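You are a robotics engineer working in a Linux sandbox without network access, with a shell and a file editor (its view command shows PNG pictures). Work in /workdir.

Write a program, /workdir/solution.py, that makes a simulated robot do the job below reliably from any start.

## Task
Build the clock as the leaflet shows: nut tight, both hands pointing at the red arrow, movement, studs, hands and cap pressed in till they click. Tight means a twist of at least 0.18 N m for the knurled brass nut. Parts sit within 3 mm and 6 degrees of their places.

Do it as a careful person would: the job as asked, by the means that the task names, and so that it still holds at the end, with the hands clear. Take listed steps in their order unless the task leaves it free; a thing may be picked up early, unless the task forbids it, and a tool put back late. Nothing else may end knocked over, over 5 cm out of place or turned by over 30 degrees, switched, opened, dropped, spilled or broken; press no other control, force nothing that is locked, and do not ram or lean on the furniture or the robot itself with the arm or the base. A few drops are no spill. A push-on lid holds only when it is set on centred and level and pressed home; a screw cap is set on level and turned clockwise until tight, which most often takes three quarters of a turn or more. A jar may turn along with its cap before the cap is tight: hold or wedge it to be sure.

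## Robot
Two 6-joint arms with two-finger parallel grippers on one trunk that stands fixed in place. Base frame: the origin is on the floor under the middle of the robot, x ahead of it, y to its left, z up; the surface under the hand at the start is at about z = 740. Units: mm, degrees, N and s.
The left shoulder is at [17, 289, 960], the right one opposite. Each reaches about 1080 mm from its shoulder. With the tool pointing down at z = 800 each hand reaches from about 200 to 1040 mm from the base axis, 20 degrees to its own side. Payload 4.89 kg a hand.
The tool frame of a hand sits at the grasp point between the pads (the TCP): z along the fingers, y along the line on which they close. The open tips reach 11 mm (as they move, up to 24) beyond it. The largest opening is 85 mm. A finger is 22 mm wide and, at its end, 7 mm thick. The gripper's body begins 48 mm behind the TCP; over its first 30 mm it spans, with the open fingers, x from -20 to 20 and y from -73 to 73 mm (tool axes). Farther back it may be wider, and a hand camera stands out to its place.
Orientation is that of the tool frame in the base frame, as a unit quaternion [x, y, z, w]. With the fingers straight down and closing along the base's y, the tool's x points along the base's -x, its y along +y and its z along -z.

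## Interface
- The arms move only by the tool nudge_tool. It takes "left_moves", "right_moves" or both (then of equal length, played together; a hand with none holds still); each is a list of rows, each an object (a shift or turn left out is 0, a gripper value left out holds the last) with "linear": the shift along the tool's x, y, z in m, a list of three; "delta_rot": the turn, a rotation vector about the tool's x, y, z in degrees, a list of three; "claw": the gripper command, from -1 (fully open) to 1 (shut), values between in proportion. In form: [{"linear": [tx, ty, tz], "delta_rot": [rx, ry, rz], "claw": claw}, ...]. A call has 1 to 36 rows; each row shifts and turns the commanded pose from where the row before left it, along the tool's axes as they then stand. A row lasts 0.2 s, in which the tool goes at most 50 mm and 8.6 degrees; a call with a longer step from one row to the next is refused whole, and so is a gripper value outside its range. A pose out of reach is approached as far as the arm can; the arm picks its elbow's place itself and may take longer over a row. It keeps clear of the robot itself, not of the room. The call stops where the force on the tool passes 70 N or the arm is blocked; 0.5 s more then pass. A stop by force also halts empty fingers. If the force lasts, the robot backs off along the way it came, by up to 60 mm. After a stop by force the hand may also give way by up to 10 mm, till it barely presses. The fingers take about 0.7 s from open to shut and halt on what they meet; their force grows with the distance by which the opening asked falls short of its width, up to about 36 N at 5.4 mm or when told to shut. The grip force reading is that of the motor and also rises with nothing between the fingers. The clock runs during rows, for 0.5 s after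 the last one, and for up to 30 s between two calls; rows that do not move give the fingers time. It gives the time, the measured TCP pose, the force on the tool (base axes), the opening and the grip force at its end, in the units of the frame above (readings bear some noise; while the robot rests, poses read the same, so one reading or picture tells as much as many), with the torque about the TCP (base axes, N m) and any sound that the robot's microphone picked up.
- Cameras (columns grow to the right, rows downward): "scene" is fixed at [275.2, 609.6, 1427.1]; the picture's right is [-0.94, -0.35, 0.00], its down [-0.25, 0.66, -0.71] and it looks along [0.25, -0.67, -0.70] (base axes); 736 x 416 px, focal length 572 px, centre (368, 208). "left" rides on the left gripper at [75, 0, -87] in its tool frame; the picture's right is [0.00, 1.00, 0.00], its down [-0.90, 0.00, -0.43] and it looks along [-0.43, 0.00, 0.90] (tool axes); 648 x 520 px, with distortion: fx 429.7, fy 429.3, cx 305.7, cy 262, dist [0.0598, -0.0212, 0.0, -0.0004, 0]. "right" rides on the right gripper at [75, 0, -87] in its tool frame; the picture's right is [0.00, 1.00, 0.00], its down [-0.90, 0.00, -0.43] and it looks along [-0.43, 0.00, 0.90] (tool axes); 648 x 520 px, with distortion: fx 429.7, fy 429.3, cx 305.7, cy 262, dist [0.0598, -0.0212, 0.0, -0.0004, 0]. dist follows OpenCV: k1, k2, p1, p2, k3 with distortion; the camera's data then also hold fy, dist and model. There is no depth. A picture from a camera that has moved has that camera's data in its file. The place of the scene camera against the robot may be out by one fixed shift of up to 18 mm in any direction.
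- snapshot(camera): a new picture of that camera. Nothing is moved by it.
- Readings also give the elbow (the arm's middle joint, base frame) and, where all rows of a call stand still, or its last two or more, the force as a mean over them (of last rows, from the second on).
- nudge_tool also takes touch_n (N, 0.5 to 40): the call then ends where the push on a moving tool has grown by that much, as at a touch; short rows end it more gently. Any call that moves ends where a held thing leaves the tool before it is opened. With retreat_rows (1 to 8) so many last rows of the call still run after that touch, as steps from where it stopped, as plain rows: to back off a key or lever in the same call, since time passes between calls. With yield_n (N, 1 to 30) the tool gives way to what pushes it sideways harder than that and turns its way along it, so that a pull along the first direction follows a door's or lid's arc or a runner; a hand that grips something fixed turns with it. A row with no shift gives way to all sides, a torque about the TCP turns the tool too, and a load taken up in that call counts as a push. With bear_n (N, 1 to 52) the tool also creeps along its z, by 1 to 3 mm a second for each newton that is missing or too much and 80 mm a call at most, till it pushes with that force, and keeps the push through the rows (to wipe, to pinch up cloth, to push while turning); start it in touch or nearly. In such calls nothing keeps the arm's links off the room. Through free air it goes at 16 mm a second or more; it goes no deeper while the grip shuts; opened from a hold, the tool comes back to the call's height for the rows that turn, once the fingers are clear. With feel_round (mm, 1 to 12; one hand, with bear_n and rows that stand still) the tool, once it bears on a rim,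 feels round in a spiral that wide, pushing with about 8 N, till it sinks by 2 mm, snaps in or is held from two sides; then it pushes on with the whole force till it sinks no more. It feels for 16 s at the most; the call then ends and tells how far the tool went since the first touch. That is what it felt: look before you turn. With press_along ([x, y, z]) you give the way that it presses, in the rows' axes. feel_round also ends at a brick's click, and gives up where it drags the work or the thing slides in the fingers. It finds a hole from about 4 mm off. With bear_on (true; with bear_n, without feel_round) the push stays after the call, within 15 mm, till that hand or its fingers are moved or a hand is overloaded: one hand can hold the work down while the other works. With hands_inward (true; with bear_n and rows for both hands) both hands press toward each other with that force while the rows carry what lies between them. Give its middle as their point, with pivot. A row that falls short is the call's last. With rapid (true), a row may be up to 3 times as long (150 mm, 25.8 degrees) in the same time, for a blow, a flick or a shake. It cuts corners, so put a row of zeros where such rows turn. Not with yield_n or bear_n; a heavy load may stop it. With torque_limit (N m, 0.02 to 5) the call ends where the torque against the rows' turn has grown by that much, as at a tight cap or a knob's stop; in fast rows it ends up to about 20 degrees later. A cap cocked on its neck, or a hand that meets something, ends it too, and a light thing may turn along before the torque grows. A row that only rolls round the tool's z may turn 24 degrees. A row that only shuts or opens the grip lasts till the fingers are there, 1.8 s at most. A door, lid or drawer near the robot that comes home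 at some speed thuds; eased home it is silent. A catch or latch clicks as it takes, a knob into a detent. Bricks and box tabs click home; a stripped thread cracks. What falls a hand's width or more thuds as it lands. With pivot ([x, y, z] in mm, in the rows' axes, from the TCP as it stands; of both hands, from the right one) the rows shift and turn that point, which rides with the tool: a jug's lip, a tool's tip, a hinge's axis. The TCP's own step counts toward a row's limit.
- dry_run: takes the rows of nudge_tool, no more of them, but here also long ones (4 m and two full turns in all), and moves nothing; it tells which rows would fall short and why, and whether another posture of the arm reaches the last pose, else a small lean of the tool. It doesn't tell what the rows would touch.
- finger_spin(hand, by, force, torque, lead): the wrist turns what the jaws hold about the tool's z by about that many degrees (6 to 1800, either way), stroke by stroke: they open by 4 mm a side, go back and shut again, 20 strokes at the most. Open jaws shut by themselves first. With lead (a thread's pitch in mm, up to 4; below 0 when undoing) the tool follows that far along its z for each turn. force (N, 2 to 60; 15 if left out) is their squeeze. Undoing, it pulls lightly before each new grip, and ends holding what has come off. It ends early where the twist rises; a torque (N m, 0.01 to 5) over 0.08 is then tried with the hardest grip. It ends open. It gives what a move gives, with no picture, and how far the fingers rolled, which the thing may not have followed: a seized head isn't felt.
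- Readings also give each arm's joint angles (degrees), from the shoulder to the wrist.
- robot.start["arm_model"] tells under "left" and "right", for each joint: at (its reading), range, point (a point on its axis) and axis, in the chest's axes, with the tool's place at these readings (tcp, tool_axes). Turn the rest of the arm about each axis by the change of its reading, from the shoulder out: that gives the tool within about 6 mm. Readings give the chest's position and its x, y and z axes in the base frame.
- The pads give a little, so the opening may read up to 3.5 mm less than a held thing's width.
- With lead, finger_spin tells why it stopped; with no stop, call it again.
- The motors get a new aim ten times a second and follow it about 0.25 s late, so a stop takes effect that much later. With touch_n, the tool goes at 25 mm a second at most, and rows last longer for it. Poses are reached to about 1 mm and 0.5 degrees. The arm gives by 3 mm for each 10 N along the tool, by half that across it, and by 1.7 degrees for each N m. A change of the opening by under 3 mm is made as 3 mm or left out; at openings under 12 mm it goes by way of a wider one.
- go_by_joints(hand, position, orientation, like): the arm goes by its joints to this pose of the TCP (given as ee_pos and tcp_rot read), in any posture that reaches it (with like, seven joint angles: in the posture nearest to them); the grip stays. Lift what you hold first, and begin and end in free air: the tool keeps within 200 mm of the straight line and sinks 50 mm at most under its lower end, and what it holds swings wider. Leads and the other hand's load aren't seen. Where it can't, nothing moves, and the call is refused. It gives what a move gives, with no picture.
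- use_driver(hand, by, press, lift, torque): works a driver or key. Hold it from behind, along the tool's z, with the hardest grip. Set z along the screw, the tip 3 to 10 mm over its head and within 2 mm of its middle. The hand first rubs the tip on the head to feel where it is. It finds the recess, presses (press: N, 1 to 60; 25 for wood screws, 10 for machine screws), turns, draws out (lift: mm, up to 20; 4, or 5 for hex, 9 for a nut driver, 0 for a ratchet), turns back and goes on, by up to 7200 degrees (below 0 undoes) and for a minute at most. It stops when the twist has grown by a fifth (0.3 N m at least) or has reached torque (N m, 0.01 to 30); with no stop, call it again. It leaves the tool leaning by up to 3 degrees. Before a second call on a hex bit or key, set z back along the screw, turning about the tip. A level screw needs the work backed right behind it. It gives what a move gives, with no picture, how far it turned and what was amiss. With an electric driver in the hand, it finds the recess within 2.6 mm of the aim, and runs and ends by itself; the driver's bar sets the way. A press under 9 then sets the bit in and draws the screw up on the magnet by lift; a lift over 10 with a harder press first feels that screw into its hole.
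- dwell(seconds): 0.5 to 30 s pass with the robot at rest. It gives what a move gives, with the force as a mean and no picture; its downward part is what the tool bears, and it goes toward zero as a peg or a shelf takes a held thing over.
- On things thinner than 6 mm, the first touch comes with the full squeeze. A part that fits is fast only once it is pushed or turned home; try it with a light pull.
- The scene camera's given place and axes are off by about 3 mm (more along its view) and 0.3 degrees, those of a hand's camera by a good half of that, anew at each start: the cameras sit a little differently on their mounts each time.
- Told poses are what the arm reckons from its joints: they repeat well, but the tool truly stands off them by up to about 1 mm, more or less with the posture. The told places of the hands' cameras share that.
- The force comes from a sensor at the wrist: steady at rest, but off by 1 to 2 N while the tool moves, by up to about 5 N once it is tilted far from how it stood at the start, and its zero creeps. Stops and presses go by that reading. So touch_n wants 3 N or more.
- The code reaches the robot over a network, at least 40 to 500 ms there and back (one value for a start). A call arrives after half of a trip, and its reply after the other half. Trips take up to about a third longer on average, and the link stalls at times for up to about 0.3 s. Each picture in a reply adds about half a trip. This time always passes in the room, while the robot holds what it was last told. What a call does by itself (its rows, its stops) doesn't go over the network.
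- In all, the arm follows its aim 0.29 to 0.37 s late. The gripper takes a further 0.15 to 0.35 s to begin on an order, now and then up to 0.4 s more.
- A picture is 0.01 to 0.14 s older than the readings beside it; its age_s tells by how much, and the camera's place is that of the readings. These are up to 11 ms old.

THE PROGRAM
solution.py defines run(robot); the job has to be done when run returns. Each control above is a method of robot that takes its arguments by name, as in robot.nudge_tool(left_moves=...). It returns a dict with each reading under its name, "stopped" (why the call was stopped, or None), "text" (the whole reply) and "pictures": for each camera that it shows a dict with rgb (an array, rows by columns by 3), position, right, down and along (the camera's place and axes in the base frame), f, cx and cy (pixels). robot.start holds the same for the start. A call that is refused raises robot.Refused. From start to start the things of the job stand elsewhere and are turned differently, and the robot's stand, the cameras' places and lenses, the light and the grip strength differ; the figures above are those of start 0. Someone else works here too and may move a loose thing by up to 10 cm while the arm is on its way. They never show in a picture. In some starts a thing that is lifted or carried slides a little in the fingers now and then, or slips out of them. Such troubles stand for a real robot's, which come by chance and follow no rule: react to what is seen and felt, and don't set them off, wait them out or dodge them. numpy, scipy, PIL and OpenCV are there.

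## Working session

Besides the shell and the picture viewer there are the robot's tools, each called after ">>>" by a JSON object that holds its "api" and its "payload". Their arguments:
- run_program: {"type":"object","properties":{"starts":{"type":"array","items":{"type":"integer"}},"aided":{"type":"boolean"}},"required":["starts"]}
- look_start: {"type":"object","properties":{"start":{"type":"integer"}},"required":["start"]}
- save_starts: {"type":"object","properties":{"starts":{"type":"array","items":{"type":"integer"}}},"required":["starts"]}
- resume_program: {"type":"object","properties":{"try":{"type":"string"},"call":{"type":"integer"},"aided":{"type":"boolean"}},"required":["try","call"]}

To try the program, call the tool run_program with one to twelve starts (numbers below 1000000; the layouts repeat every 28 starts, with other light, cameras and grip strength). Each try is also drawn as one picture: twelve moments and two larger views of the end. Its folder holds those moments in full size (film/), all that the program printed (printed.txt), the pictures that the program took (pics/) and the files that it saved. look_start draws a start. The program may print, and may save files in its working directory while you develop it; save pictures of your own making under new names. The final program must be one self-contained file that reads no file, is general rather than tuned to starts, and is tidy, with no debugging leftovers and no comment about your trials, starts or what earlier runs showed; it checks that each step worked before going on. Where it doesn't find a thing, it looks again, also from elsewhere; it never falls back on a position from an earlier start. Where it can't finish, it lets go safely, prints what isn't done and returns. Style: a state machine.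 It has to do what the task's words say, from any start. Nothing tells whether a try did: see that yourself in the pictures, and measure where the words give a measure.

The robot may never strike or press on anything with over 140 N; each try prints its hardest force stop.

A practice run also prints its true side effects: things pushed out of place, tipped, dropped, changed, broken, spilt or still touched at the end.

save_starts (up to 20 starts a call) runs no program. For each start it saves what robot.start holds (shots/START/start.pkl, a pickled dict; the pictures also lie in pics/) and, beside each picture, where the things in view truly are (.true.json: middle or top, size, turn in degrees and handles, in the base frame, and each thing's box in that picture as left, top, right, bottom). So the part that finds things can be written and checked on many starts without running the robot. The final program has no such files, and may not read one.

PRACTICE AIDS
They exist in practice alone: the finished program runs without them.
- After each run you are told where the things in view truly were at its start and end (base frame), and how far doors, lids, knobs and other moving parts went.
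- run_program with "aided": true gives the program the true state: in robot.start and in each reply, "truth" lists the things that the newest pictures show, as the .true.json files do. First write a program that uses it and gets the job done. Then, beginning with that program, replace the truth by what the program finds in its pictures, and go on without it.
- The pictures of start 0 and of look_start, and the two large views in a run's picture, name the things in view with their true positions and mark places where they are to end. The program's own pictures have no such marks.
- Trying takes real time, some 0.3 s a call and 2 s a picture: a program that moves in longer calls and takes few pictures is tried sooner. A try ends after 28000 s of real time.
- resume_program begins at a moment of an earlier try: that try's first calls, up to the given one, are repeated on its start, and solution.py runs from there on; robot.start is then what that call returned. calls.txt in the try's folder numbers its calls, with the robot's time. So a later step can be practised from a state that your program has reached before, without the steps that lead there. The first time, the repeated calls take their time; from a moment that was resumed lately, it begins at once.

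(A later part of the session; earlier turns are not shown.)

```bash
cd /workdir && cat src/d_bench.py
```

```text
# ---------------------------------------------------------------- the table

RACK_HEIGHT, RACK_PITCH = 18.0, 42.0
RACK = block((-63, 63), (-42, 42), (0, RACK_HEIGHT))
RACK_HOLES = block((-RACK_PITCH, 0, RACK_PITCH), (-RACK_PITCH / 2, RACK_PITCH / 2), (RACK_HEIGHT,))
REST_PLACES = {HOUR: (-28.0, 50.5, 16.0), MINUTE: (-27.7, 5.7, 16.0), WASHER: (0.0, -52.0, 17.0)}
REST = [block((-42, 42), (-75, 75), (0, 8)),
        block((-31, -25), (-20, 70), (0, 16)), block((9, 15), (-20, 70), (0, 18)),
        lathe((7.5, -17), (7.5, 0), sides=12) + REST_PLACES[WASHER], lathe((4, 0), (4, 8), sides=8) + REST_PLACES[WASHER]]
LEAFLET_SLOPE, LEAFLET_HEIGHT = 57.0, 260.0
GOOD_FIT = 0.5
LOOKALIKES = {NUT: (NUT, COVER, MOVEMENT), WASHER: (WASHER, HOUR, MINUTE),
              HOUR: (HOUR, MOVEMENT), MINUTE: (MINUTE, HOUR, MOVEMENT)}


def rack_marks(views):
    """Places that may be holes of a rack, each with a weight: empty holes tell more than studs."""
    level = TABLE + RACK_HEIGHT
    marks = [(place, 1.0) for view in views for place, area in view.blobs("hole", level - 0.5) if 20 < area < 100]
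    return marks + [(view.on_level(pixel, level + HEAD / 2), 0.1)
                    for view in views for kind in (TEAL, ORANGE) for pixel in view.spots(kind)]


def match_rack(rack, marks):
    """The rack laid on the marks that lie at its holes, and how many of its holes have one."""
    places, weights = np.array([place[:2] for place, _ in marks]), np.array([weight for _, weight in marks])
    distances = np.linalg.norm(carry(rack, RACK_HOLES)[:, None, :2] - places, axis=2)
    holes, chosen = np.nonzero(distances < 4.5)
    if len(set(holes)) < 3:
        return rack, 0
    return laid_on(RACK_HOLES[holes], places[chosen], weights[chosen]), len(set(holes))


def find_racks(views, dial):
    marks = [mark for mark in rack_marks(views) if level_distance(mark[0], dial[:3, 3]) > DIAL_RADIUS]
    places = []
    for place, _ in marks:
        if all(level_distance(place, other) > 4 for other in places):
            places.append(place)
    fits = [match_rack(laid_on(RACK_HOLES[[k, k + 1]], (a, b), np.ones(2)), marks)
            for a, b in itertools.combinations(places, 2) if abs(level_distance(a, b) - RACK_PITCH) < 3.5
            for k in (0, 2, 4)]
    racks = []
    for rack, count in sorted(fits, key=lambda fit: -fit[1]):
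        if count >= 5 and all(level_distance(rack[:3, 3], other[:3, 3]) > 80 for other in racks):
            racks.append(match_rack(rack, marks)[0])
    return racks


def find_leaflets(views, dial):
    """Wedges that stand for the pale boards behind the dial, which lean away from their feet."""
    corner, size, step = np.array([dial[0, 3] + DIAL_RADIUS, -600.0, TABLE]), (140, 400), 3.0
    (pale, seen), (wood, _) = (coverage(views, colour, corner, size, step) for colour in ("pale", "wood"))
    board = (pale > 0.5 * seen + 0.1) & (cv2.blur(np.float32(wood > 0.5 * seen + 0.1), (25, 1), anchor=(0, 0)) < 0.25)
    ys, xs = np.indices(board.shape) * step
    board &= np.hypot(corner[0] + xs - dial[0, 3], corner[1] + ys - dial[1, 3]) > DIAL_RADIUS + 14
    rows = np.flatnonzero(board.any(1) & ~board[:, 0])
    fronts, wedges = board.argmax(1), []
    while len(rows) > 20:
        lines = [(slope, fronts[row] - slope * row) for row in rows[::3] for slope in np.linspace(-0.3, 0.3, 21)]
        on_line = max((rows[np.abs(np.polyval(line, rows) - fronts[rows]) < 1.6] for line in lines), key=len)
        on_line = max(np.split(on_line, np.flatnonzero(np.diff(on_line) > 25) + 1), key=len)
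        if len(on_line) < 20:
            break
        ends = on_line[[0, -1]] + (-2, 2)
        foot = corner + step * np.column_stack([np.polyval(np.polyfit(on_line, fronts[on_line], 1), ends), ends, (0, 0)])
        back = foot + unit(np.cross(foot[1] - foot[0], Z)) * LEAFLET_HEIGHT / np.tan(np.radians(LEAFLET_SLOPE))
        wedges.append(Solid(np.vstack([foot, back, back + LEAFLET_HEIGHT * Z])))
        rows = rows[(rows < ends[0]) | (rows > ends[1])]
    return wedges


class Bench:
    """What is known to stand on the table."""

    def __init__(self):
        self.dial, self.rest = None, None
        self.racks, self.leaflets, self.overview = [], [], []
        self.loose, self.done = [], []
        self.misses = []    # parts that weren't there at a closer look, or that the fingers didn't get
        self.taken = None   # the part that was picked up last, as it lay

    @property
    def filled(self):
        return [step.hole for step in self.done if step.hole is not None]

    def parts(self, without=()):
        built = [Part(step.kind, step.seat(self.dial)) for step in self.done if step not in without]
        return built + [part for part in self.loose if part not in without]

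    def solids(self, without=()):
        boards = [carry(rack, RACK) for rack in self.racks] + ([] if self.dial is None else [carry(self.dial, DIAL)])
        boards += [] if self.rest is None else [carry(self.rest, piece) for piece in REST]
        return ([Solid(board) for board in boards] + self.leaflets
                + [solid for part in self.parts(without) for solid in part.solids])

    def holes(self):
        return np.vstack([hole_places(self.dial)] + [carry(rack, RACK_HOLES) for rack in self.racks])

    def edge_maps(self, kind, point, views, without=()):
        solids = self.solids(without)
        colours = ("yellow", "brass", "dark") if kind is MOVEMENT else (kind.colour,)
        alike = [piece for part in self.parts(without) if part.kind.colour in colours for piece in part.pieces]
        alike += [carry(self.dial, ARROW)] if kind is CAP else []
        # On the pale dial a dark part can't be told from its shadow as sharply.
        blur = 1.0 if kind.keyed and level_distance(point, self.dial[:3, 3]) < DIAL_RADIUS else 0.0
        return [EdgeMap(view, kind, point, solids, alike, blur) for view in views]

    def fit_spot(self, kind, view, pixel, views, without=()):
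        """The part of this kind that shows at the pixel, as it rests on the table or on something else."""
        levels, solids = {TABLE, TABLE + REST_PLACES.get(kind, 0 * Z)[2]}, self.solids(without)
        for solid in solids:
            level = solid.high[2]
            broad = (solid.high - solid.low)[:2].max() > 35 and level < TABLE + 40
            if broad and solid.clearance(view.on_level(pixel, level + 6)[None] - 10 * Z, 9) < 9:
                levels.add(round(level))
        maps = self.edge_maps(kind, view.on_level(pixel, TABLE + 12), views, without)
        fit = min((fit for level in levels for fit in resting_fits(kind, view, pixel, level, maps)),
                  key=lambda fit: fit.misfit + 0.08 * overlap(fit, solids))
        over_seat = view.on_level(pixel, TABLE + kind.seat + kind.middle)
        if not kind.pin and level_distance(over_seat, self.dial[:3, 3]) < 18:
            seated = min(resting_fits(kind, view, pixel, TABLE + kind.seat + 1, maps), key=lambda fit: fit.misfit)
            fit = seated if seated.misfit < fit.misfit + 0.08 else fit
        for hole in self.holes() if kind.pin else ():
            if level_distance(view.on_level(pixel, hole[2] + kind.middle), hole) < 6:
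                sunk = fit_outline(Part(kind, pose(hole)), maps, freedoms([2 * X, 2 * Y, 0.3 * Z]))
                if sunk.misfit < max(0.3, fit.misfit + 0.1):
                    return sunk
        if kind is CAP and fit.tilt < 6 and view.shows_bore(fit):
            return fit.turned_over()
        return leaning_fit(fit, maps)

    def find_parts(self, kind, views):
        """All that looks like a loose part of this kind, the likeliest first."""
        spots = [(view, pixel, view.on_level(pixel, TABLE + 12)) for view in views for pixel in view.spots(kind)]
        spots.sort(key=lambda spot: level_distance(spot[0].position, spot[2]))
        known, found, tried = [part for part in self.parts() if part.kind in LOOKALIKES.get(kind, (kind,))], [], []
        for view, pixel, place in spots:
            taken = self.leaflets + [solid for part in known + found for solid in part.solids]
            again = sum(level_distance(place, other) < 12 for other in tried)
            if (again > 1 or not within_reach(place)
                    or any(solid.crossed(view.position, view.on_level(pixel, TABLE)[None])[0] for solid in taken)):
                continue
            tried.append(place)
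            cross = place + kind.size * np.array([X, -X, Y, -Y])
            others = sorted((other for other in views if other.sees(cross).all()
                             and angle_between(other.position - place, view.position - place) > 12),
                            key=lambda other: np.linalg.norm(other.position - place))
            fit = self.fit_spot(kind, view, pixel, [view] + (others[again:] or others)[:1])
            if fit.misfit < GOOD_FIT and self.has_room_for(fit, found):
                found.append(fit)
        return sorted(found, key=self.doubt)

    def doubt(self, part):
        """Grows for a part that fits badly, lies in an unlikely place, or has been missed before."""
        far_off = max(0.0, level_distance(part.middle, self.dial[:3, 3]) - 380)
        if self.taken is not None and self.taken.kind is part.kind and not part.kind.pin:
            far_off += max(0.0, level_distance(part.middle, self.taken.middle) - 350)
        off_rest = part.kind in REST_PLACES and not self.on_rest(part)
        return part.misfit + far_off / 500 + 0.03 * overlap(part, self.solids()) + 0.2 * (off_rest + self.times_missed(part))

    def times_missed(self, part):
        return sum(other.kind is part.kind and level_distance(other.middle, part.middle) < 10 for other in self.misses)

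    def on_rest(self, part):
        """Whether a hand or the washer lies in its place on the parts rest, as far as that is known."""
        place = REST_PLACES[part.kind]
        return (abs(part.pose[2, 3] - TABLE - place[2]) < 4 and part.tilt < 6 and not self.on_dial(part)
                and (self.rest is None or level_distance(part.pose[:3, 3], carry(self.rest, place)) < 12))

    def has_room_for(self, part, others=()):
        return all(np.linalg.norm(part.middle - other.middle) > 9 for other in self.loose + list(others))

    def take_stock(self, views):
        """Finds the racks, the leaflet, the parts rest and the loose parts anew."""
        self.overview, self.loose = views, []
        self.racks, self.leaflets = find_racks(views, self.dial), find_leaflets(views, self.dial)
        for kind in KINDS:
            needed = sum(step.kind is kind and step not in self.done for step in LEAFLET)
            self.loose += self.find_parts(kind, views)[:needed] if needed else []
            self.place_rest()

    def place_rest(self):
        """The parts rest is told by the hands and the washer that lie on it."""
        own, seen = [], []
        for part in self.loose:
            if part.kind in REST_PLACES and self.on_rest(part):
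                for along in (0 * X, 40 * X) if part.kind.keyed else (0 * X,):
                    own.append(REST_PLACES[part.kind] + along)
                    seen.append(carry(part.pose, along))
        if len(own) > 1:
            rest = laid_on(own, seen, np.ones(len(own)))
            if np.abs(carry(rest, own) - seen)[:, :2].max() < 8:
                self.rest = rest

    def look_closer(self, part, views):
        """Fits a loose part anew in views that were taken of it, or forgets it where it has gone."""
        view = views[-1]
        spots = sorted(view.spots(part.kind), key=lambda pixel: np.linalg.norm(pixel - view.project(part.middle)))
        self.loose.remove(part)
        fits = (self.fit_spot(part.kind, view, pixel, views) for pixel in spots[:2]
                if level_distance(view.on_level(pixel, part.middle[2]), part.middle) < 30)
        fit = next((fit for fit in fits if fit.misfit < GOOD_FIT and self.has_room_for(fit)), None)
        if fit is None or fit.misfit > 0.3 and not fit.kind.pin:
            # Its patch may have run together with a shadow or a neighbour.
            as_known = leaning_fit(self.adjust(part, views), self.edge_maps(part.kind, part.middle, views))
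            fit = as_known if fit is None or as_known.misfit < fit.misfit - 0.08 else fit
        if fit.misfit > GOOD_FIT or not self.has_room_for(fit):
            self.misses.append(part)
            return None
        fit.examined = True
        self.loose.append(fit)
        return fit

    def adjust(self, part, views):
        """Corrects a loose part's pose by a little, and tells how well it suits the last view."""
        maps = self.edge_maps(part.kind, part.middle, views, [part])
        turns = [6 * Z] if part.kind.keyed or 20 < part.tilt < 160 else []
        fit = fit_outline(part, maps, freedoms([3 * X, 3 * Y, (0.5 if len(maps) > 1 else 0.05) * Z], turns))
        fit.misfit = fit_outline(fit, maps[-1:], freedoms([0.01 * Z]), 1).misfit
        return fit

    def fit_held(self, part, view, tool, fingers):
        """Corrects a part in a gripper. It is a little off every way, or it has slid up or down the pads."""
        kind, closing = part.kind, tool[:3, 1]
        edges, = self.edge_maps(kind, part.middle, [view])
        edges.blur, edges.solids = 0.8, edges.solids + [Solid(piece) for piece in fingers]
        if kind is MOVEMENT:
            edges.merged |= view.paint(fingers, 3) > 0
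        turns = [8 * part.axis] if kind.keyed else []
        shifts = tool[:3, :3].T * [[1.0], [0.6], [1.5]]
        depth = unit(np.linalg.solve(shifts.T, part.middle - view.position))
        freedom = freedoms(shifts - np.outer(depth, depth @ shifts), turns)
        spins = (0, 90, 180, 270) if kind is MOVEMENT and not fingers else (0,)
        fits = {spin: fit_outline(Part(kind, part.pose @ pose(axes=turn(Z, spin))), [edges], freedom) for spin in spins}
        near = fits[min(spins, key=lambda spin: fits[spin].misfit + 0.05 * bool(spin))]
        down = unit(np.cross(closing, np.cross(closing, Z)))
        slid = min((fit_outline(Part(kind, shifted(part.pose, by * down)), [edges], freedoms([4 * down, 0.6 * closing], turns))
                    for by in (-5, 5, 12)), key=lambda fit: fit.misfit)
        far = np.linalg.norm(near.middle - part.middle) - 2.5
        fit = slid if slid.misfit < near.misfit + 0.08 * max(far, -1.0) else near
        return fit if fit.misfit < GOOD_FIT else part

    def fit_seat(self, step, views):
        part = Part(step.kind, step.seat(self.dial))
        maps = self.edge_maps(step.kind, part.middle, views, [step])
        return fit_outline(part, maps, freedoms([1.5 * X, 1.5 * Y, 0.3 * Z], [5 * Z] if step.kind.keyed else []))

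    def in_seat(self, step, views):
        """The step's part as the views show it in its seat, or None if they don't."""
        fit = self.fit_seat(step, views)
        return fit if fit.misfit < GOOD_FIT and level_distance(fit.pose[:3, 3], step.seat(self.dial)[:3, 3]) < 2 else None

    def askew(self, part):
        """By how much the part points beside the arrow."""
        return wrapped(bearing(part.pose[:3, 0]) - bearing(self.dial[:3, 0]))

    def refresh(self, part, views):
        """Corrects the racks and the parts that stand near a part."""
        marks = rack_marks(views)
        self.racks = [match_rack(rack, marks)[0] if marks else rack for rack in self.racks]
        for i, other in enumerate(self.loose):
            if other is not part and level_distance(other.middle, part.middle) < other.kind.size + 45:
                fit = self.adjust(other, views)
                self.loose[i] = fit if fit.misfit < GOOD_FIT else other
        self.place_rest()

    def on_dial(self, part):
        return level_distance(part.middle, self.dial[:3, 3]) < DIAL_RADIUS and part.middle[2] > TABLE + DIAL_HEIGHT

    def at_spindle(self, part):
        return level_distance(part.middle, self.dial[:3, 3]) < 6 and part.middle[2] < TABLE + SPINDLE_TOP

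    def topmost(self, part):
        """The part itself, or the one that lies on it."""
        return next((other for other in self.loose if other.middle[2] > part.middle[2] + 7
                     and level_distance(other.middle, part.middle) < part.kind.radius + 2), part)

    def is_bare(self, place, radius):
        """Whether the overview shows plain table all round the place."""
        points = place + np.array([r * radius * heading(a) for r in (0.3, 0.65, 1) for a in range(0, 360, 20)])
        wood = np.any([view.sees(points) & (view.sample(view.score("wood"), points) > 0)
                       for view in self.overview], axis=0)
        return wood.mean() > 0.93


def overlap(part, solids):
    """How deep the part's main piece lies in a solid, beyond what the fits may be out by."""
    corners = part.pieces[0]
    points = np.vstack([corners, (corners + np.roll(corners, len(corners) // 8, axis=0)) / 2])
    return max(0.0, -1.5 - min(solid.clearance(points, 0.0) for solid in solids)) if solids else 0.0


def within_reach(place):
    return 250 < place[0] < 1020 and -560 < place[1] < 490
```

```bash
cd /workdir && cat src/a_geometry.py
```

```text
"""Builds the resin clock in the order of its leaflet.

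Lengths are in mm and angles in degrees, in the base frame unless said otherwise.
A pose is a 4 x 4 matrix. A part's z axis points up when it sits in the clock,
and its x axis then points at the dial's red arrow.
"""
import itertools
from collections import namedtuple
from dataclasses import dataclass
from enum import Enum, auto
from functools import cached_property, lru_cache

import cv2
import numpy as np
from scipy.optimize import least_squares
from scipy.spatial import ConvexHull
from scipy.spatial.transform import Rotation

X, Y, Z = np.eye(3)
TABLE = 740.0
HANDS = ("left", "right")
SIDE = {"left": 1.0, "right": -1.0}
OTHER = {"left": "right", "right": "left"}


# ---------------------------------------------------------------- geometry

def unit(v):
    return np.asarray(v, float) / np.linalg.norm(v)


def turn(axis, degrees):
    return cv2.Rodrigues(np.asarray(axis, float) * np.radians(degrees))[0]


def turn_vector(matrix):
    return Rotation.from_matrix(matrix).as_rotvec(degrees=True)


def angle_between(a, b):
    return float(np.degrees(np.arccos(np.clip(unit(a) @ unit(b), -1, 1))))


def wrapped(degrees):
    return (degrees + 180.0) % 360.0 - 180.0


def heading(degrees):
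    return np.array([np.cos(np.radians(degrees)), np.sin(np.radians(degrees)), 0.0])


def bearing(v):
    return float(np.degrees(np.arctan2(v[1], v[0])))


def frame(z, x):
    """The axes with this z, and with x as near to the given one as can be."""
    z = unit(z)
    x = unit(x - z * (z @ x))
    return np.column_stack([x, np.cross(z, x), z])


def pose(position=(0, 0, 0), axes=None):
    out = np.eye(4)
    out[:3, 3] = position
    if axes is not None:
        out[:3, :3] = axes
    return out


def shifted(at, by):
    return pose(at[:3, 3] + by, at[:3, :3])


def carry(at, points):
    return np.asarray(points, float) @ at[:3, :3].T + at[:3, 3]


def inverse(at):
    return pose(-at[:3, :3].T @ at[:3, 3], at[:3, :3].T)


def level_distance(a, b):
    return float(np.hypot(a[0] - b[0], a[1] - b[1]))


def laid_on(own, seen, weights):
    """The pose on the table that brings its own points nearest to the places where they are seen."""
    own, seen = (np.array([complex(*point[:2]) for point in points]) for points in (own, seen))
    own_middle, seen_middle = np.average(own, weights=weights), np.average(seen, weights=weights)
    angle = np.angle(np.sum(weights * (seen - seen_middle) * np.conj(own - own_middle)))
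    origin = seen_middle - own_middle * np.exp(1j * angle)
    return pose((origin.real, origin.imag, TABLE), turn(Z, np.degrees(angle)))


def lathe(*profile, sides=32):
    """Corner points of a convex turned piece with this (radius, z) profile."""
    a = np.linspace(0, 2 * np.pi, sides, endpoint=False)
    return np.vstack([np.column_stack([r * np.cos(a), r * np.sin(a), np.full(sides, z)])
                      for r, z in profile])


def prism(outline, *levels):
    return np.array([(x, y, z) for z in levels for x, y in outline], float)


def block(xs, ys, zs):
    return np.array(list(itertools.product(xs, ys, zs)), float)


def face_planes(points):
    equations = ConvexHull(points).equations
    return equations[np.unique(equations.round(2), axis=0, return_index=True)[1]]


class Solid:
    """A convex body that may stand in the way of the fingers or of a camera."""

    def __init__(self, points):
        self.points = points
        self.low, self.high = points.min(0), points.max(0)

    @cached_property
    def faces(self):
        return face_planes(self.points)

    @cached_property
    def column(self):
        """The faces of the body together with all the room under it."""
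        return face_planes(np.vstack([self.points, self.points * (1, 1, 0)]))

    def clearance(self, points, enough):
        """How far the nearest point stays from the body and the room under it, up to enough."""
        near = (points < self.high + enough).all(1) & (points[:, :2] > self.low[:2] - enough).all(1)
        if not near.any():
            return enough
        return min(enough, float((points[near] @ self.column[:, :3].T + self.column[:, 3]).max(1).min()))

    def crossed(self, eye, ends):
        """Which of the lines from the eye to the ends pass through the body."""
        at_eye = self.faces[:, :3] @ eye + self.faces[:, 3]
        rates = (ends - eye) @ self.faces[:, :3].T
        shares = -at_eye / np.where(rates == 0, 1e-9, rates)
        return np.where(rates < 0, shares, 0).max(1) < np.where(rates >= 0, shares, 1).min(1).clip(max=1)


def clearance(points, solids, enough):
    return min([enough, points[:, 2].min() - TABLE] + [solid.clearance(points, enough) for solid in solids])


# ---------------------------------------------------------------- the kit

DIAL_RADIUS, DIAL_HEIGHT = 95.0, 16.0
HOLE_RING, HOLE_CHAMFER = 77.0, 1.2
HEAD, PIN = 12.0, 8.0
BUSH_TOP, SPINDLE_TOP = 39.0, 59.0
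WASHER_BORE = 10.4
CASE_OUTLINE = [(18, -6), (18, 6), (6, 18), (-14, 18), (-18, 14), (-18, -14), (-14, -18), (6, -18)]


@dataclass(frozen=True, eq=False)
class Kind:
    """One sort of part. Its levels are taken along its own z axis."""
    name: str
    colour: str
    pieces: tuple           # convex, the main one first
    width: float            # of the round piece that it is set in by
    tips: tuple             # levels on it that the finger tips may reach, the best first
    seat: float             # its level over the dial's foot in the finished clock
    straddle: float         # the opening at which the finger tips bear on its top
    handle: float = None    # the level up to which a hand covers it that passes it on
    pin: float = 0.0
    clicks: bool = True
    keyed: bool = False

    @cached_property
    def points(self):
        return np.vstack(self.pieces)

    @cached_property
    def top(self):
        return float(self.pieces[0][:, 2].max())

    @cached_property
    def middle(self):
        return self.top / 2

    @cached_property
    def radius(self):
        return float(np.hypot(*self.pieces[0][:, :2].T).max())

    @cached_property
    def size(self):
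        return float(np.linalg.norm(self.points - Z * self.middle, axis=1).max())


def stud(name, colour, width, pin):
    r, p = width / 2, pin / 2
    pieces = (lathe((r - 0.3, 0), (r, 0.4), (r, HEAD - 1.5), (r - 1.2, HEAD), sides=24),
              lathe((p, 0), (p, 0.8 - PIN), (p - 0.7, -PIN), sides=16))
    return Kind(name, colour, pieces, width, (2.5,), DIAL_HEIGHT, 0.0, handle=-1.5, pin=pin)


def clock_hand(name, width, blade, length, seat, straddle):
    tip = [(length - blade / 2 + blade / 2 * np.cos(a), blade / 2 * np.sin(a))
           for a in np.linspace(-np.pi / 2, np.pi / 2, 9)]
    pieces = (lathe((width / 2, 0), (width / 2, 7), sides=24),
              prism([(0, blade / 2), (0, -blade / 2)] + tip, 2, 4.8))
    return Kind(name, "dark", pieces, width, (1.5,), seat, straddle, keyed=True)


MOVEMENT = Kind("movement", "works",
                (prism(CASE_OUTLINE, 0.2, 16), lathe((4.4, 16), (4.4, 32), sides=16),
                 lathe((2.1, 39.5), (2.1, 52), sides=12)),
                9.0, (19.0,), 7.0, 14.0, handle=14.0, keyed=True)
COVER = Kind("cover", "yellow", (lathe((28.5, 0), (28.5, 9.2), (27.7, 10), sides=48),),
             57.0, (2.5,), 17.0, 24.0, clicks=False)
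WASHER = Kind("washer", "steel", (lathe((12, 0), (12, 3)),), 24.0, (-3.0, 0.7), 27.0, 14.0, clicks=False)
NUT = Kind("nut", "brass", (lathe((14, 0), (14, 8)),), 28.0, (1.5,), 30.0, 16.0, clicks=False)
TEAL = stud("teal stud", "teal", 21.0, 8.6)
ORANGE = stud("orange stud", "orange", 15.6, 6.3)
HOUR = clock_hand("hour hand", 17.0, 10.0, 45.5, 38.5, 10.0)
MINUTE = clock_hand("minute hand", 14.2, 8.0, 66.0, 46.5, 7.0)
CAP = Kind("cap", "red", (lathe((7.8, 0), (7.8, 11.5), (6.6, 13), sides=24),),
           15.6, (2.0,), 53.5, 0.0, handle=5.0)
KINDS = (COVER, MOVEMENT, TEAL, ORANGE, CAP, NUT, HOUR, MINUTE, WASHER)


@dataclass(eq=False)
class Part:
    kind: Kind
    pose: np.ndarray
    misfit: float = 0.0
    examined: bool = False      # seen from close by

    @property
    def middle(self):
        return carry(self.pose, Z * self.kind.middle)

    @property
    def axis(self):
        return self.pose[:3, 2]

    @property
    def tilt(self):
        return angle_between(self.axis, Z)

    @property
    def points(self):
        return carry(self.pose, self.kind.points)

    @property
    def pieces(self):
        return [carry(self.pose, piece) for piece in self.kind.pieces]

    @cached_property
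    def solids(self):
        return [Solid(piece) for piece in self.pieces]

    def turned_over(self):
        return Part(self.kind, self.pose @ pose(self.kind.top * Z, turn(X, 180)), self.misfit)


def hole_places(dial):
    """The twelve stud holes at the dial's top, clockwise from the arrow."""
    return carry(dial, [HOLE_RING * heading(-30 * k) + DIAL_HEIGHT * Z for k in range(12)])


def hole_kind(k):
    return TEAL if k % 3 == 0 else ORANGE


class Step(namedtuple("Step", "kind hole", defaults=(None,))):
    """One part of the leaflet: on the spindle, or in a stud hole."""

    def seat(self, dial):
        place = 0 * Z if self.hole is None else HOLE_RING * heading(-30 * self.hole)
        return dial @ pose(place + self.kind.seat * Z)

    @property
    def entry(self):
        """How far over its seat the part may first touch something."""
        if self.hole is not None:
            return PIN
        return DIAL_HEIGHT - MOVEMENT.seat if self.kind is MOVEMENT else SPINDLE_TOP - self.kind.seat

    def __str__(self):
        return self.kind.name + ("" if self.hole is None else f" at {self.hole or 12} o'clock")


LEAFLET = ([Step(kind) for kind in (MOVEMENT, COVER, WASHER, NUT)]
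           + [Step(kind, k) for kind in (TEAL, ORANGE) for k in range(12) if hole_kind(k) is kind]
           + [Step(kind) for kind in (HOUR, MINUTE, CAP)])


# ---------------------------------------------------------------- the gripper

CAMERA_PLACE, CAMERA_AXIS = np.array([75.0, 0.0, -87.0]), unit([-0.43, 0.0, 0.9])
FINGER_HALF_WIDTH = 11.0
FULL_GAP = 85.0


def tip_reach(gap):
    """How far the finger tips stand beyond the TCP at this opening."""
    return float(np.sqrt(57.15 ** 2 - (gap / 2 - 6) ** 2) - 32.85)


def finger_pieces(gap):
    """Convex pieces that cover the fingers, in tool axes; each has its far face's corners first."""
    tip, g = tip_reach(gap), gap / 2

    def face(half_width, inner, outer, z):
        return block((-half_width, half_width), (inner, outer), (z,))

    pad = np.vstack([face(11, g, g + 7.2, tip), face(11, g, g + 7.2, tip - 38)])
    back = np.vstack([face(8, g + 5, g + 14.5, tip - 4), face(14, g + 1, g + 20, tip - 36)])
    links = np.vstack([face(14, g + 1, g + 42, tip - 36), face(20, min(g, 8), 80, -52)])
    return [piece * (1, sign, 1) for sign in (1, -1) for piece in (pad, back, links)]


def skin(corners, counts):
    """A net of points on the faces of a piece with eight corners."""
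    shares = np.array(list(itertools.product(*(np.linspace(0, 1, n) for n in counts))))
    shares = shares[((shares == 0) | (shares == 1)).any(1)]
    weights = [np.prod(np.where(corner, shares, 1 - shares), axis=1) for corner in block(*[(0, 1)] * 3)]
    return np.transpose(weights) @ corners


@lru_cache(maxsize=None)
def gripper_points(gap):
    """Points on the fingers, the gripper's body and its camera, in tool axes."""
    fingers = [skin(piece, counts) for piece, counts in zip(finger_pieces(gap), [(7, 7, 2), (7, 5, 3), (3, 3, 6)] * 2)]
    camera = skin(block((-25, 25), (-28, 28), (-25, 22)) + CAMERA_PLACE, (4, 4, 3))
    return np.vstack(fingers + [camera, lathe((42, -75), (45, -120), (50, -180), sides=12)])


def tool_axes(yaw, lean=0.0):
    """Fingers down, the camera behind them as seen along the yaw, the tips leaning ahead."""
    return turn(Z, yaw) @ turn(Y, -lean) @ np.diag([-1.0, 1.0, -1.0])
```

```bash
cd /workdir && cat src/e_motion.py; ls; ls runs | tail -20; cat st.py chk.py chk2.py nf.sh
```

```text
# ---------------------------------------------------------------- the arms

ROW_SHIFT, ROW_TURN, ROW_ROLL, MOST_ROWS = 46.0, 8.3, 23.5, 36
TRAVEL_HEIGHT = 850
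ARM_GIVE = 0.65     # mm for each newton


class Trouble(Exception):
    """A step didn't work out; the job goes on from a new look at the table."""


class Arm:
    """Kinematics of one arm, from the model that the robot gives."""

    JOINTS = [0, 1, 3, 4, 5, 6]

    def __init__(self, model, chest):
        self.zero = np.array(model["at"], float)[self.JOINTS]
        self.limits = np.array(model["range"], float)[self.JOINTS] + (6, -6)
        self.limits[2, 0] = 14.0
        self.limits[4] = 18.0, 162.0
        self.points = carry(chest, model["point"])[self.JOINTS]
        self.axes = np.array([unit(chest[:3, :3] @ model["axis"][j]) for j in self.JOINTS])
        tool_x, _, tool_z = np.array(model["tool_axes"], float)
        self.tool = chest @ pose(model["tcp"], frame(tool_z, tool_x))

    def forward(self, angles):
        """The tool's pose, and a point and the axis of each joint."""
        chain, points, axes = np.eye(4), [], []
        for point, axis, angle in zip(self.points, self.axes, angles - self.zero):
            points.append(carry(chain, point))
            axes.append(chain[:3, :3] @ axis)
            spin = turn(axis, angle)
            chain = chain @ pose(point - spin @ point, spin)
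        return chain @ self.tool, np.array(points), np.array(axes)

    def solve(self, goal):
        """Joint angles for the pose, in the posture of the start, or None if it is out of reach."""
        angles = self.zero.copy()
        for whole in (False, True):
            for _ in range(25):
                at, points, axes = self.forward(angles)
                if whole:
                    askew = cv2.Rodrigues(goal[:3, :3] @ at[:3, :3].T)[0].ravel()
                else:
                    askew = np.cross(at[:3, 2], goal[:3, 2])
                error = np.r_[goal[:3, 3] - at[:3, 3], 400 * askew]
                if np.linalg.norm(error) < (0.5 if whole else 10.0):
                    break
                slopes = np.vstack([np.cross(axes, at[:3, 3] - points).T, 400 * axes.T])
                change = np.degrees(np.linalg.solve(slopes.T @ slopes + 200 * np.eye(6), slopes.T @ error))
                angles += change * min(1.0, 25 / np.abs(change).max())
            else:
                return None
            roll = bearing(at[:3, :3].T @ goal[:3, 0]) * np.sign(axes[5] @ at[:3, 2])
            angles[5] = wrapped(angles[5] + (0 if whole else roll))
        return angles if np.all((angles > self.limits[:, 0]) & (angles < self.limits[:, 1])) else None

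    def reaches(self, *goals):
        return all(self.solve(goal) is not None for goal in goals)

    def roll_range(self, angles):
        """How far the tool can roll about its z from these joint angles, back and ahead."""
        return np.sort((self.limits[5] - angles[5]) * np.sign(self.axes[5] @ self.tool[:3, 2])) + (6, -6)

    def outward(self, place):
        """The bearing of a place from the arm's base."""
        return bearing(place - self.points[0])


def claw_for(gap):
    return float(np.clip(1 - 2 * gap / FULL_GAP, -1, 1))


def between(a, b, share):
    spin = turn(turn_vector(a[:3, :3].T @ b[:3, :3]), share)
    return pose(a[:3, 3] + share * (b[:3, 3] - a[:3, 3]), a[:3, :3] @ spin)


def row_count(a, b, shift=ROW_SHIFT):
    """How many rows it takes from one pose to the other, not rounded."""
    return max(np.linalg.norm(b[:3, 3] - a[:3, 3]) / shift,
               np.linalg.norm(turn_vector(a[:3, :3].T @ b[:3, :3])) / ROW_TURN)


def straight(a, b, shift=ROW_SHIFT):
    n = max(1, int(np.ceil(row_count(a, b, shift))))
    return [between(a, b, (i + 1) / n) for i in range(n)]


def screwed(start, degrees, pitch=0.0):
    """Poses that roll the tool about its z, and advance it along that by the pitch for each turn."""
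    n = max(1, int(np.ceil(abs(degrees) / ROW_ROLL)))
    return [start @ pose(angle / 360 * pitch * Z, turn(Z, angle)) for angle in degrees * np.arange(1, n + 1) / n]


class Rig:
    """The robot's hands and cameras. It keeps the pose that each hand was last told to take."""

    def __init__(self, robot):
        self.robot, self.readings = robot, dict(robot.start)
        chest = pose(robot.start["chest position"], np.array(robot.start["chest axes"], float).T)
        self.arms = {hand: Arm(robot.start["arm_model"][hand], chest) for hand in HANDS}
        self.aim = {hand: self.tool(hand) for hand in HANDS}
        self.aim_age = dict.fromkeys(HANDS, 5)
        self.mount = {hand: np.zeros(6) for hand in HANDS}
        self.wood = dict.fromkeys(HANDS)
        self.clicks = 0

    def tool(self, hand):
        return pose(self.readings[hand + "_ee_pos"], Rotation.from_quat(self.readings[hand + "_tcp_rot"]).as_matrix())

    def angles(self, hand):
        return np.array(self.readings[hand + "_joint angles"], float)[Arm.JOINTS]

    def gap(self, hand):
        return self.readings[hand + "_finger_gap"]

    def squeeze(self, hand):
        return self.readings[hand + "_grasp_force"]

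    def height_over(self, hand, goal):
        return self.tool(hand)[2, 3] - goal[2, 3]

    def twist(self, hand):
        """The torque on the tool about the vertical."""
        return self.readings[hand + "_torque"][2]

    def call(self, control, **arguments):
        try:
            reply = getattr(self.robot, control)(**arguments)
        except self.robot.Refused as refusal:
            raise Trouble(f"{control} was refused: {refusal}") from None
        self.readings.update(reply)
        self.clicks += any(line.startswith("heard") and "snap" in line for line in reply["text"].splitlines())
        return reply

    def snapshot(self, hand):
        picture = self.call("snapshot", camera=hand)["pictures"][hand]
        view = View(picture, hand, self.tool(hand), self.gap(hand), self.wood[hand])
        view.correct(self.mount[hand])
        self.wood[hand] = view.wood
        return view

    def forget_aim(self, hand, age=0):
        self.aim[hand], self.aim_age[hand] = self.tool(hand), age

    def follow(self, paths, gap=None, **options):
        """Plays lists of poses, a row each, and tells why the call stopped early, if it did."""
        length = max(map(len, paths.values()))
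        for first in range(0, length, MOST_ROWS):
            moves = {}
            for hand, path in paths.items():
                moves[hand + "_moves"] = rows = []
                for i in range(first, min(length, first + MOST_ROWS)):
                    goal = path[min(i, len(path) - 1)]
                    step = inverse(self.aim[hand]) @ goal
                    rows.append({"linear": (step[:3, 3] / 1000).round(7).tolist(),
                                 "delta_rot": turn_vector(step[:3, :3]).round(5).tolist()})
                    self.aim[hand] = goal
                if gap is not None and first == 0:
                    rows[0]["claw"] = claw_for(gap)
            stopped = self.call("nudge_tool", **moves, **options)["stopped"]
            for hand in paths:
                self.reconcile(hand, bool(stopped), "bear_n" in options)
            if stopped:
                return stopped
        return None

    def reconcile(self, hand, stopped, crept):
        """After a stop the aim starts anew at the reading, and then settles over the next moves."""
        if stopped or crept or row_count(self.aim[hand], self.tool(hand), 25.0) > 0.25:
            self.forget_aim(hand, int(stopped))
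        else:
            self.aim_age[hand] += 1
            self.aim[hand] = between(self.aim[hand], self.tool(hand), 1 / min(self.aim_age[hand], 8))

    def grip(self, hand, gap):
        self.call("nudge_tool", **{hand + "_moves": [{"claw": claw_for(gap)}]})
        return self.gap(hand)

    def slide(self, hand, goal, shift=ROW_SHIFT, **options):
        return self.follow({hand: straight(self.aim[hand], goal, shift)}, **options)

    def rise(self, hand, height):
        return self.slide(hand, shifted(self.aim[hand], height * Z), 20.0)

    def touch(self, hand, goal, force=5.0, shift=5.0):
        """Goes slowly to the goal, or till the tool meets something; tells how far it stays short."""
        self.slide(hand, goal, shift, touch_n=force)
        return float((goal[:3, 3] - self.tool(hand)[:3, 3]) @ unit(goal[:3, 2]))

    def push(self, hand, force):
        """Pushes straight down till the force is reached, and eases off."""
        self.touch(hand, shifted(self.aim[hand], -(ARM_GIVE * force + 6) * Z), force, 1.5)

    def feel_in(self, hand, force, width):
        """Feels round for the hole under the held part, and pushes it in with this force."""
        down = self.aim[hand][:3, :3].T @ -Z
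        self.follow({hand: [self.aim[hand]] * 4}, bear_n=force, press_along=down.round(4).tolist(), feel_round=width)

    def route(self, hand, goal, height):
        """A way to the goal in three legs: up to the height, across with the wrist turning evenly, and down."""
        arm, start = self.arms[hand], self.aim[hand]
        above_start = shifted(start, Z * max(0.0, height - start[2, 3]))
        above_goal = shifted(goal, Z * max(0.0, height - goal[2, 3]))
        first, last = self.angles(hand), arm.solve(goal)
        if last is None:
            raise Trouble(f"the {hand} hand can't reach {goal[:3, 3].round()}")
        askew = [inverse(arm.forward(q)[0]) @ at for q, at in ((first, start), (last, goal))]

        def on_the_way(share, lag):
            turned = arm.forward(first + share * (last - first))[0] @ between(*askew, share)
            return pose(between(above_start, above_goal, share ** lag)[:3, 3], turned[:3, :3])

        # Where the arm would have to stretch too far, the shift lags behind the turn.
        lag = 1 if arm.reaches(*(on_the_way(share, 1) for share in (0.25, 0.5, 0.75))) else 3
        n = max(1, int(np.ceil(max(row_count(above_start, above_goal), np.abs(last - first)[3:].max() / 12))))
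        while True:
            across = [on_the_way(share, lag) for share in np.arange(1, n + 1) / n]
            longest = max(row_count(a, b) for a, b in zip([above_start] + across, across))
            if longest < 1.02:
                break
            n = max(n + 1, int(n * longest))
        up = straight(start, above_start) + [above_start] if height > start[2, 3] + 1 else []
        down = [above_goal] + straight(above_goal, goal) if height > goal[2, 3] + 1 else []
        return up, across, down

    def safe_route(self, hand, goal, solids, load):
        """The lowest way to the goal on which the gripper and its load keep off the solids, else the highest."""
        points = np.vstack([gripper_points(round(self.gap(hand))), load])
        far = level_distance(self.aim[hand][:3, 3], goal[:3, 3]) > 130
        way = None
        for height in range(TRAVEL_HEIGHT if far else TRAVEL_HEIGHT - 50, 1060, 25):
            up, across, down = self.route(hand, goal, height)
            if way and not self.arms[hand].reaches(*up[-1:], across[-1]):
                break
            way, start = up + across + down, up[-1] if up else self.aim[hand]
            swept = [between(a, b, share) for a, b in zip([start] + across, across) for share in (0.33, 0.67, 1)]
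            if all(clearance(carry(at, points), solids, 12.0) > 11 for at in swept):
                break
        return way

    def travel(self, goals, solids, load=(0 * Z,), gap=None):
        """Takes hands to poses in free air; the load is given by its points in tool axes."""
        routes = {hand: [self.aim[hand]] + self.safe_route(hand, goal, solids, load) for hand, goal in goals.items()}
        stopped = self.follow({hand: route[1:] for hand, route in routes.items()}, gap) or "out of reach"
        if any(row_count(self.tool(hand), goal, 16.0) > 0.5 for hand, goal in goals.items()):
            if "blocked" in stopped:
                for hand, route in routes.items():
                    self.back_off(hand, route)
            raise Trouble(f"a move fell short: {stopped.split(';')[0]}")

    def back_off(self, hand, route):
        """Goes two rows back on a route, so as not to lean on what was met there."""
        reached = np.argmin([row_count(at, self.tool(hand)) for at in route])
        self.slide(hand, route[max(0, reached - 2)])
__pycache__
aa.py
base.py
build.sh
cam.py
chk.py
chk2.py
chk3.py
ck.py
cl.py
cov.py
cov2.py
dev.py
dv.py
dy.py
e1.py
e2.py
ed.py
endv.py
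exp
final_040.py
fix0left.pkl
ih.py
kin.py
lg.py
miny.py
mont.py
nf.sh
nt.sh
om.py
park.py
pics
plan.py
pu.py
res.py
rp.py
rp2.py
runs
short.py
shots
show.py
slid.py
solution.py
src
src_035
src_037
src_038
src_041
src_046
st.py
start0
sv.py
t.py
t2.py
tab.py
tq.sh
tr.sh
tru.py
tw.py
v
wall.py
041_start2
041_start4
041_start7
041_start9
042_start2
043_start1
044_start13
045_start0
046_start142
046_start143
046_start144
046_start145
046_start147
046_start148
046_start149
046_start151
046_start153
046_start155
046_start156
046_start158
from dev import *
def survey(run,end):
    "views of the survey that ends at call end, a bench with the dial"
    V=views_of('runs/'+run,pickle.load(open(f'runs/{run}/mount.pkl','rb')),end,end-16)
    vs=[v for i,v in V.items() if i>end-16][-9:]
    return vs
def bench_for(vs,done):
    b=Bench(); b.dial=find_dial(vs,[],None); b.done=[Step(k) for k in (MOVEMENT,COVER,WASHER,NUT,HOUR,MINUTE)[:done]]
    return b
def sh(x): return '%s(%s t%.0f b%.0f m%.2f)'%(x.kind.name[:4],((x.points.min(0)+x.points.max(0))/2).round(0),x.tilt,bearing(x.pose[:3,0] if x.kind.keyed and x.tilt<20 else x.axis),x.misfit)
def masks(vs,c,colour,out='v/m.png',reach=60):
    vs=sorted((v for v in vs if v.sees(np.array(c))),key=lambda v:np.linalg.norm(v.position-c))[:3]
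    return [crop(v,np.array(c,float),reach,colour=colour,size=260) for v in vs]
# offline: the drag plans and the cap's bore on logged states
from st import *
import time
class R: pass
def rig_of(run,n):
    L=calls('runs/'+run); rb=R(); rb.start=dict(L[0][2])
    for _,_,r in L[1:n+1]: rb.start.update(r)
    return Rig(rb)
for run,end,done,kind in (('041_start1',65,0,MOVEMENT),('041_start2',397,4,HOUR),('041_start4',398,4,HOUR),('041_start13',580,6,CAP),('041_start9',238,2,WASHER)):
    V=views_of('runs/'+run,pickle.load(open(f'runs/{run}/mount.pkl','rb')),end,end-22); vs=[v for i,v in V.items() if i>end-22][-11:]
    b=bench_for(vs,done); b.take_stock(vs); p=[x for x in b.loose if x.kind is kind][0]
    pl=Planner(rig_of(run,end),b); t=time.time()
    try: tool,way=pl.dragging(nearer_hand(p.middle),p); print(run,sh(p),tool[:3,3],tool[:3,2],way,time.time()-t)
    except Trouble as e: print(run,sh(p),e)
    if kind is WASHER: print([sh(x) for x in b.find_parts(kind,vs)], [(overlap(x,b.solids([x]))) for x in [p]])
from st import *
ims=[]
for run,end,looks in (('042_start2',397,(399,401)),('042_start2',427,(429,431)),('042_start2',452,(454,456)),('041_start4',398,(401,403)),('041_start4',398,(433,435))):
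    V=views_of('runs/'+run,pickle.load(open(f'runs/{run}/mount.pkl','rb')),looks[1],end-22); vs=[v for i,v in V.items() if end-22<i<=end][-11:]
    b=bench_for(vs,4); b.take_stock(vs); p=[x for x in b.loose if x.kind is HOUR][0]
    close=[v for i,v in V.items()][-2:]; t=time.time()
    f=b.look_closer(p,close); print(run,sh(p),b.rest[:3,3],f and sh(f),f and bearing(f.pose[:3,0]),time.time()-t)
    ims+=[crop(v,p.middle,55,[f] if f else [],colour='dark',size=200) for v in close]
mont(ims,6,'v/m.png')
f () 
{ 
    awk -v a=$2 -v b=$3 '{n=substr($1,2,length($1)-2)+0; if(n>=a&&n<=b)print}' runs/$1/notes.txt | sed -E 's/(tea|ora)\([^)]*\) ?//g' | cut -c1-${4:-230}
}
```

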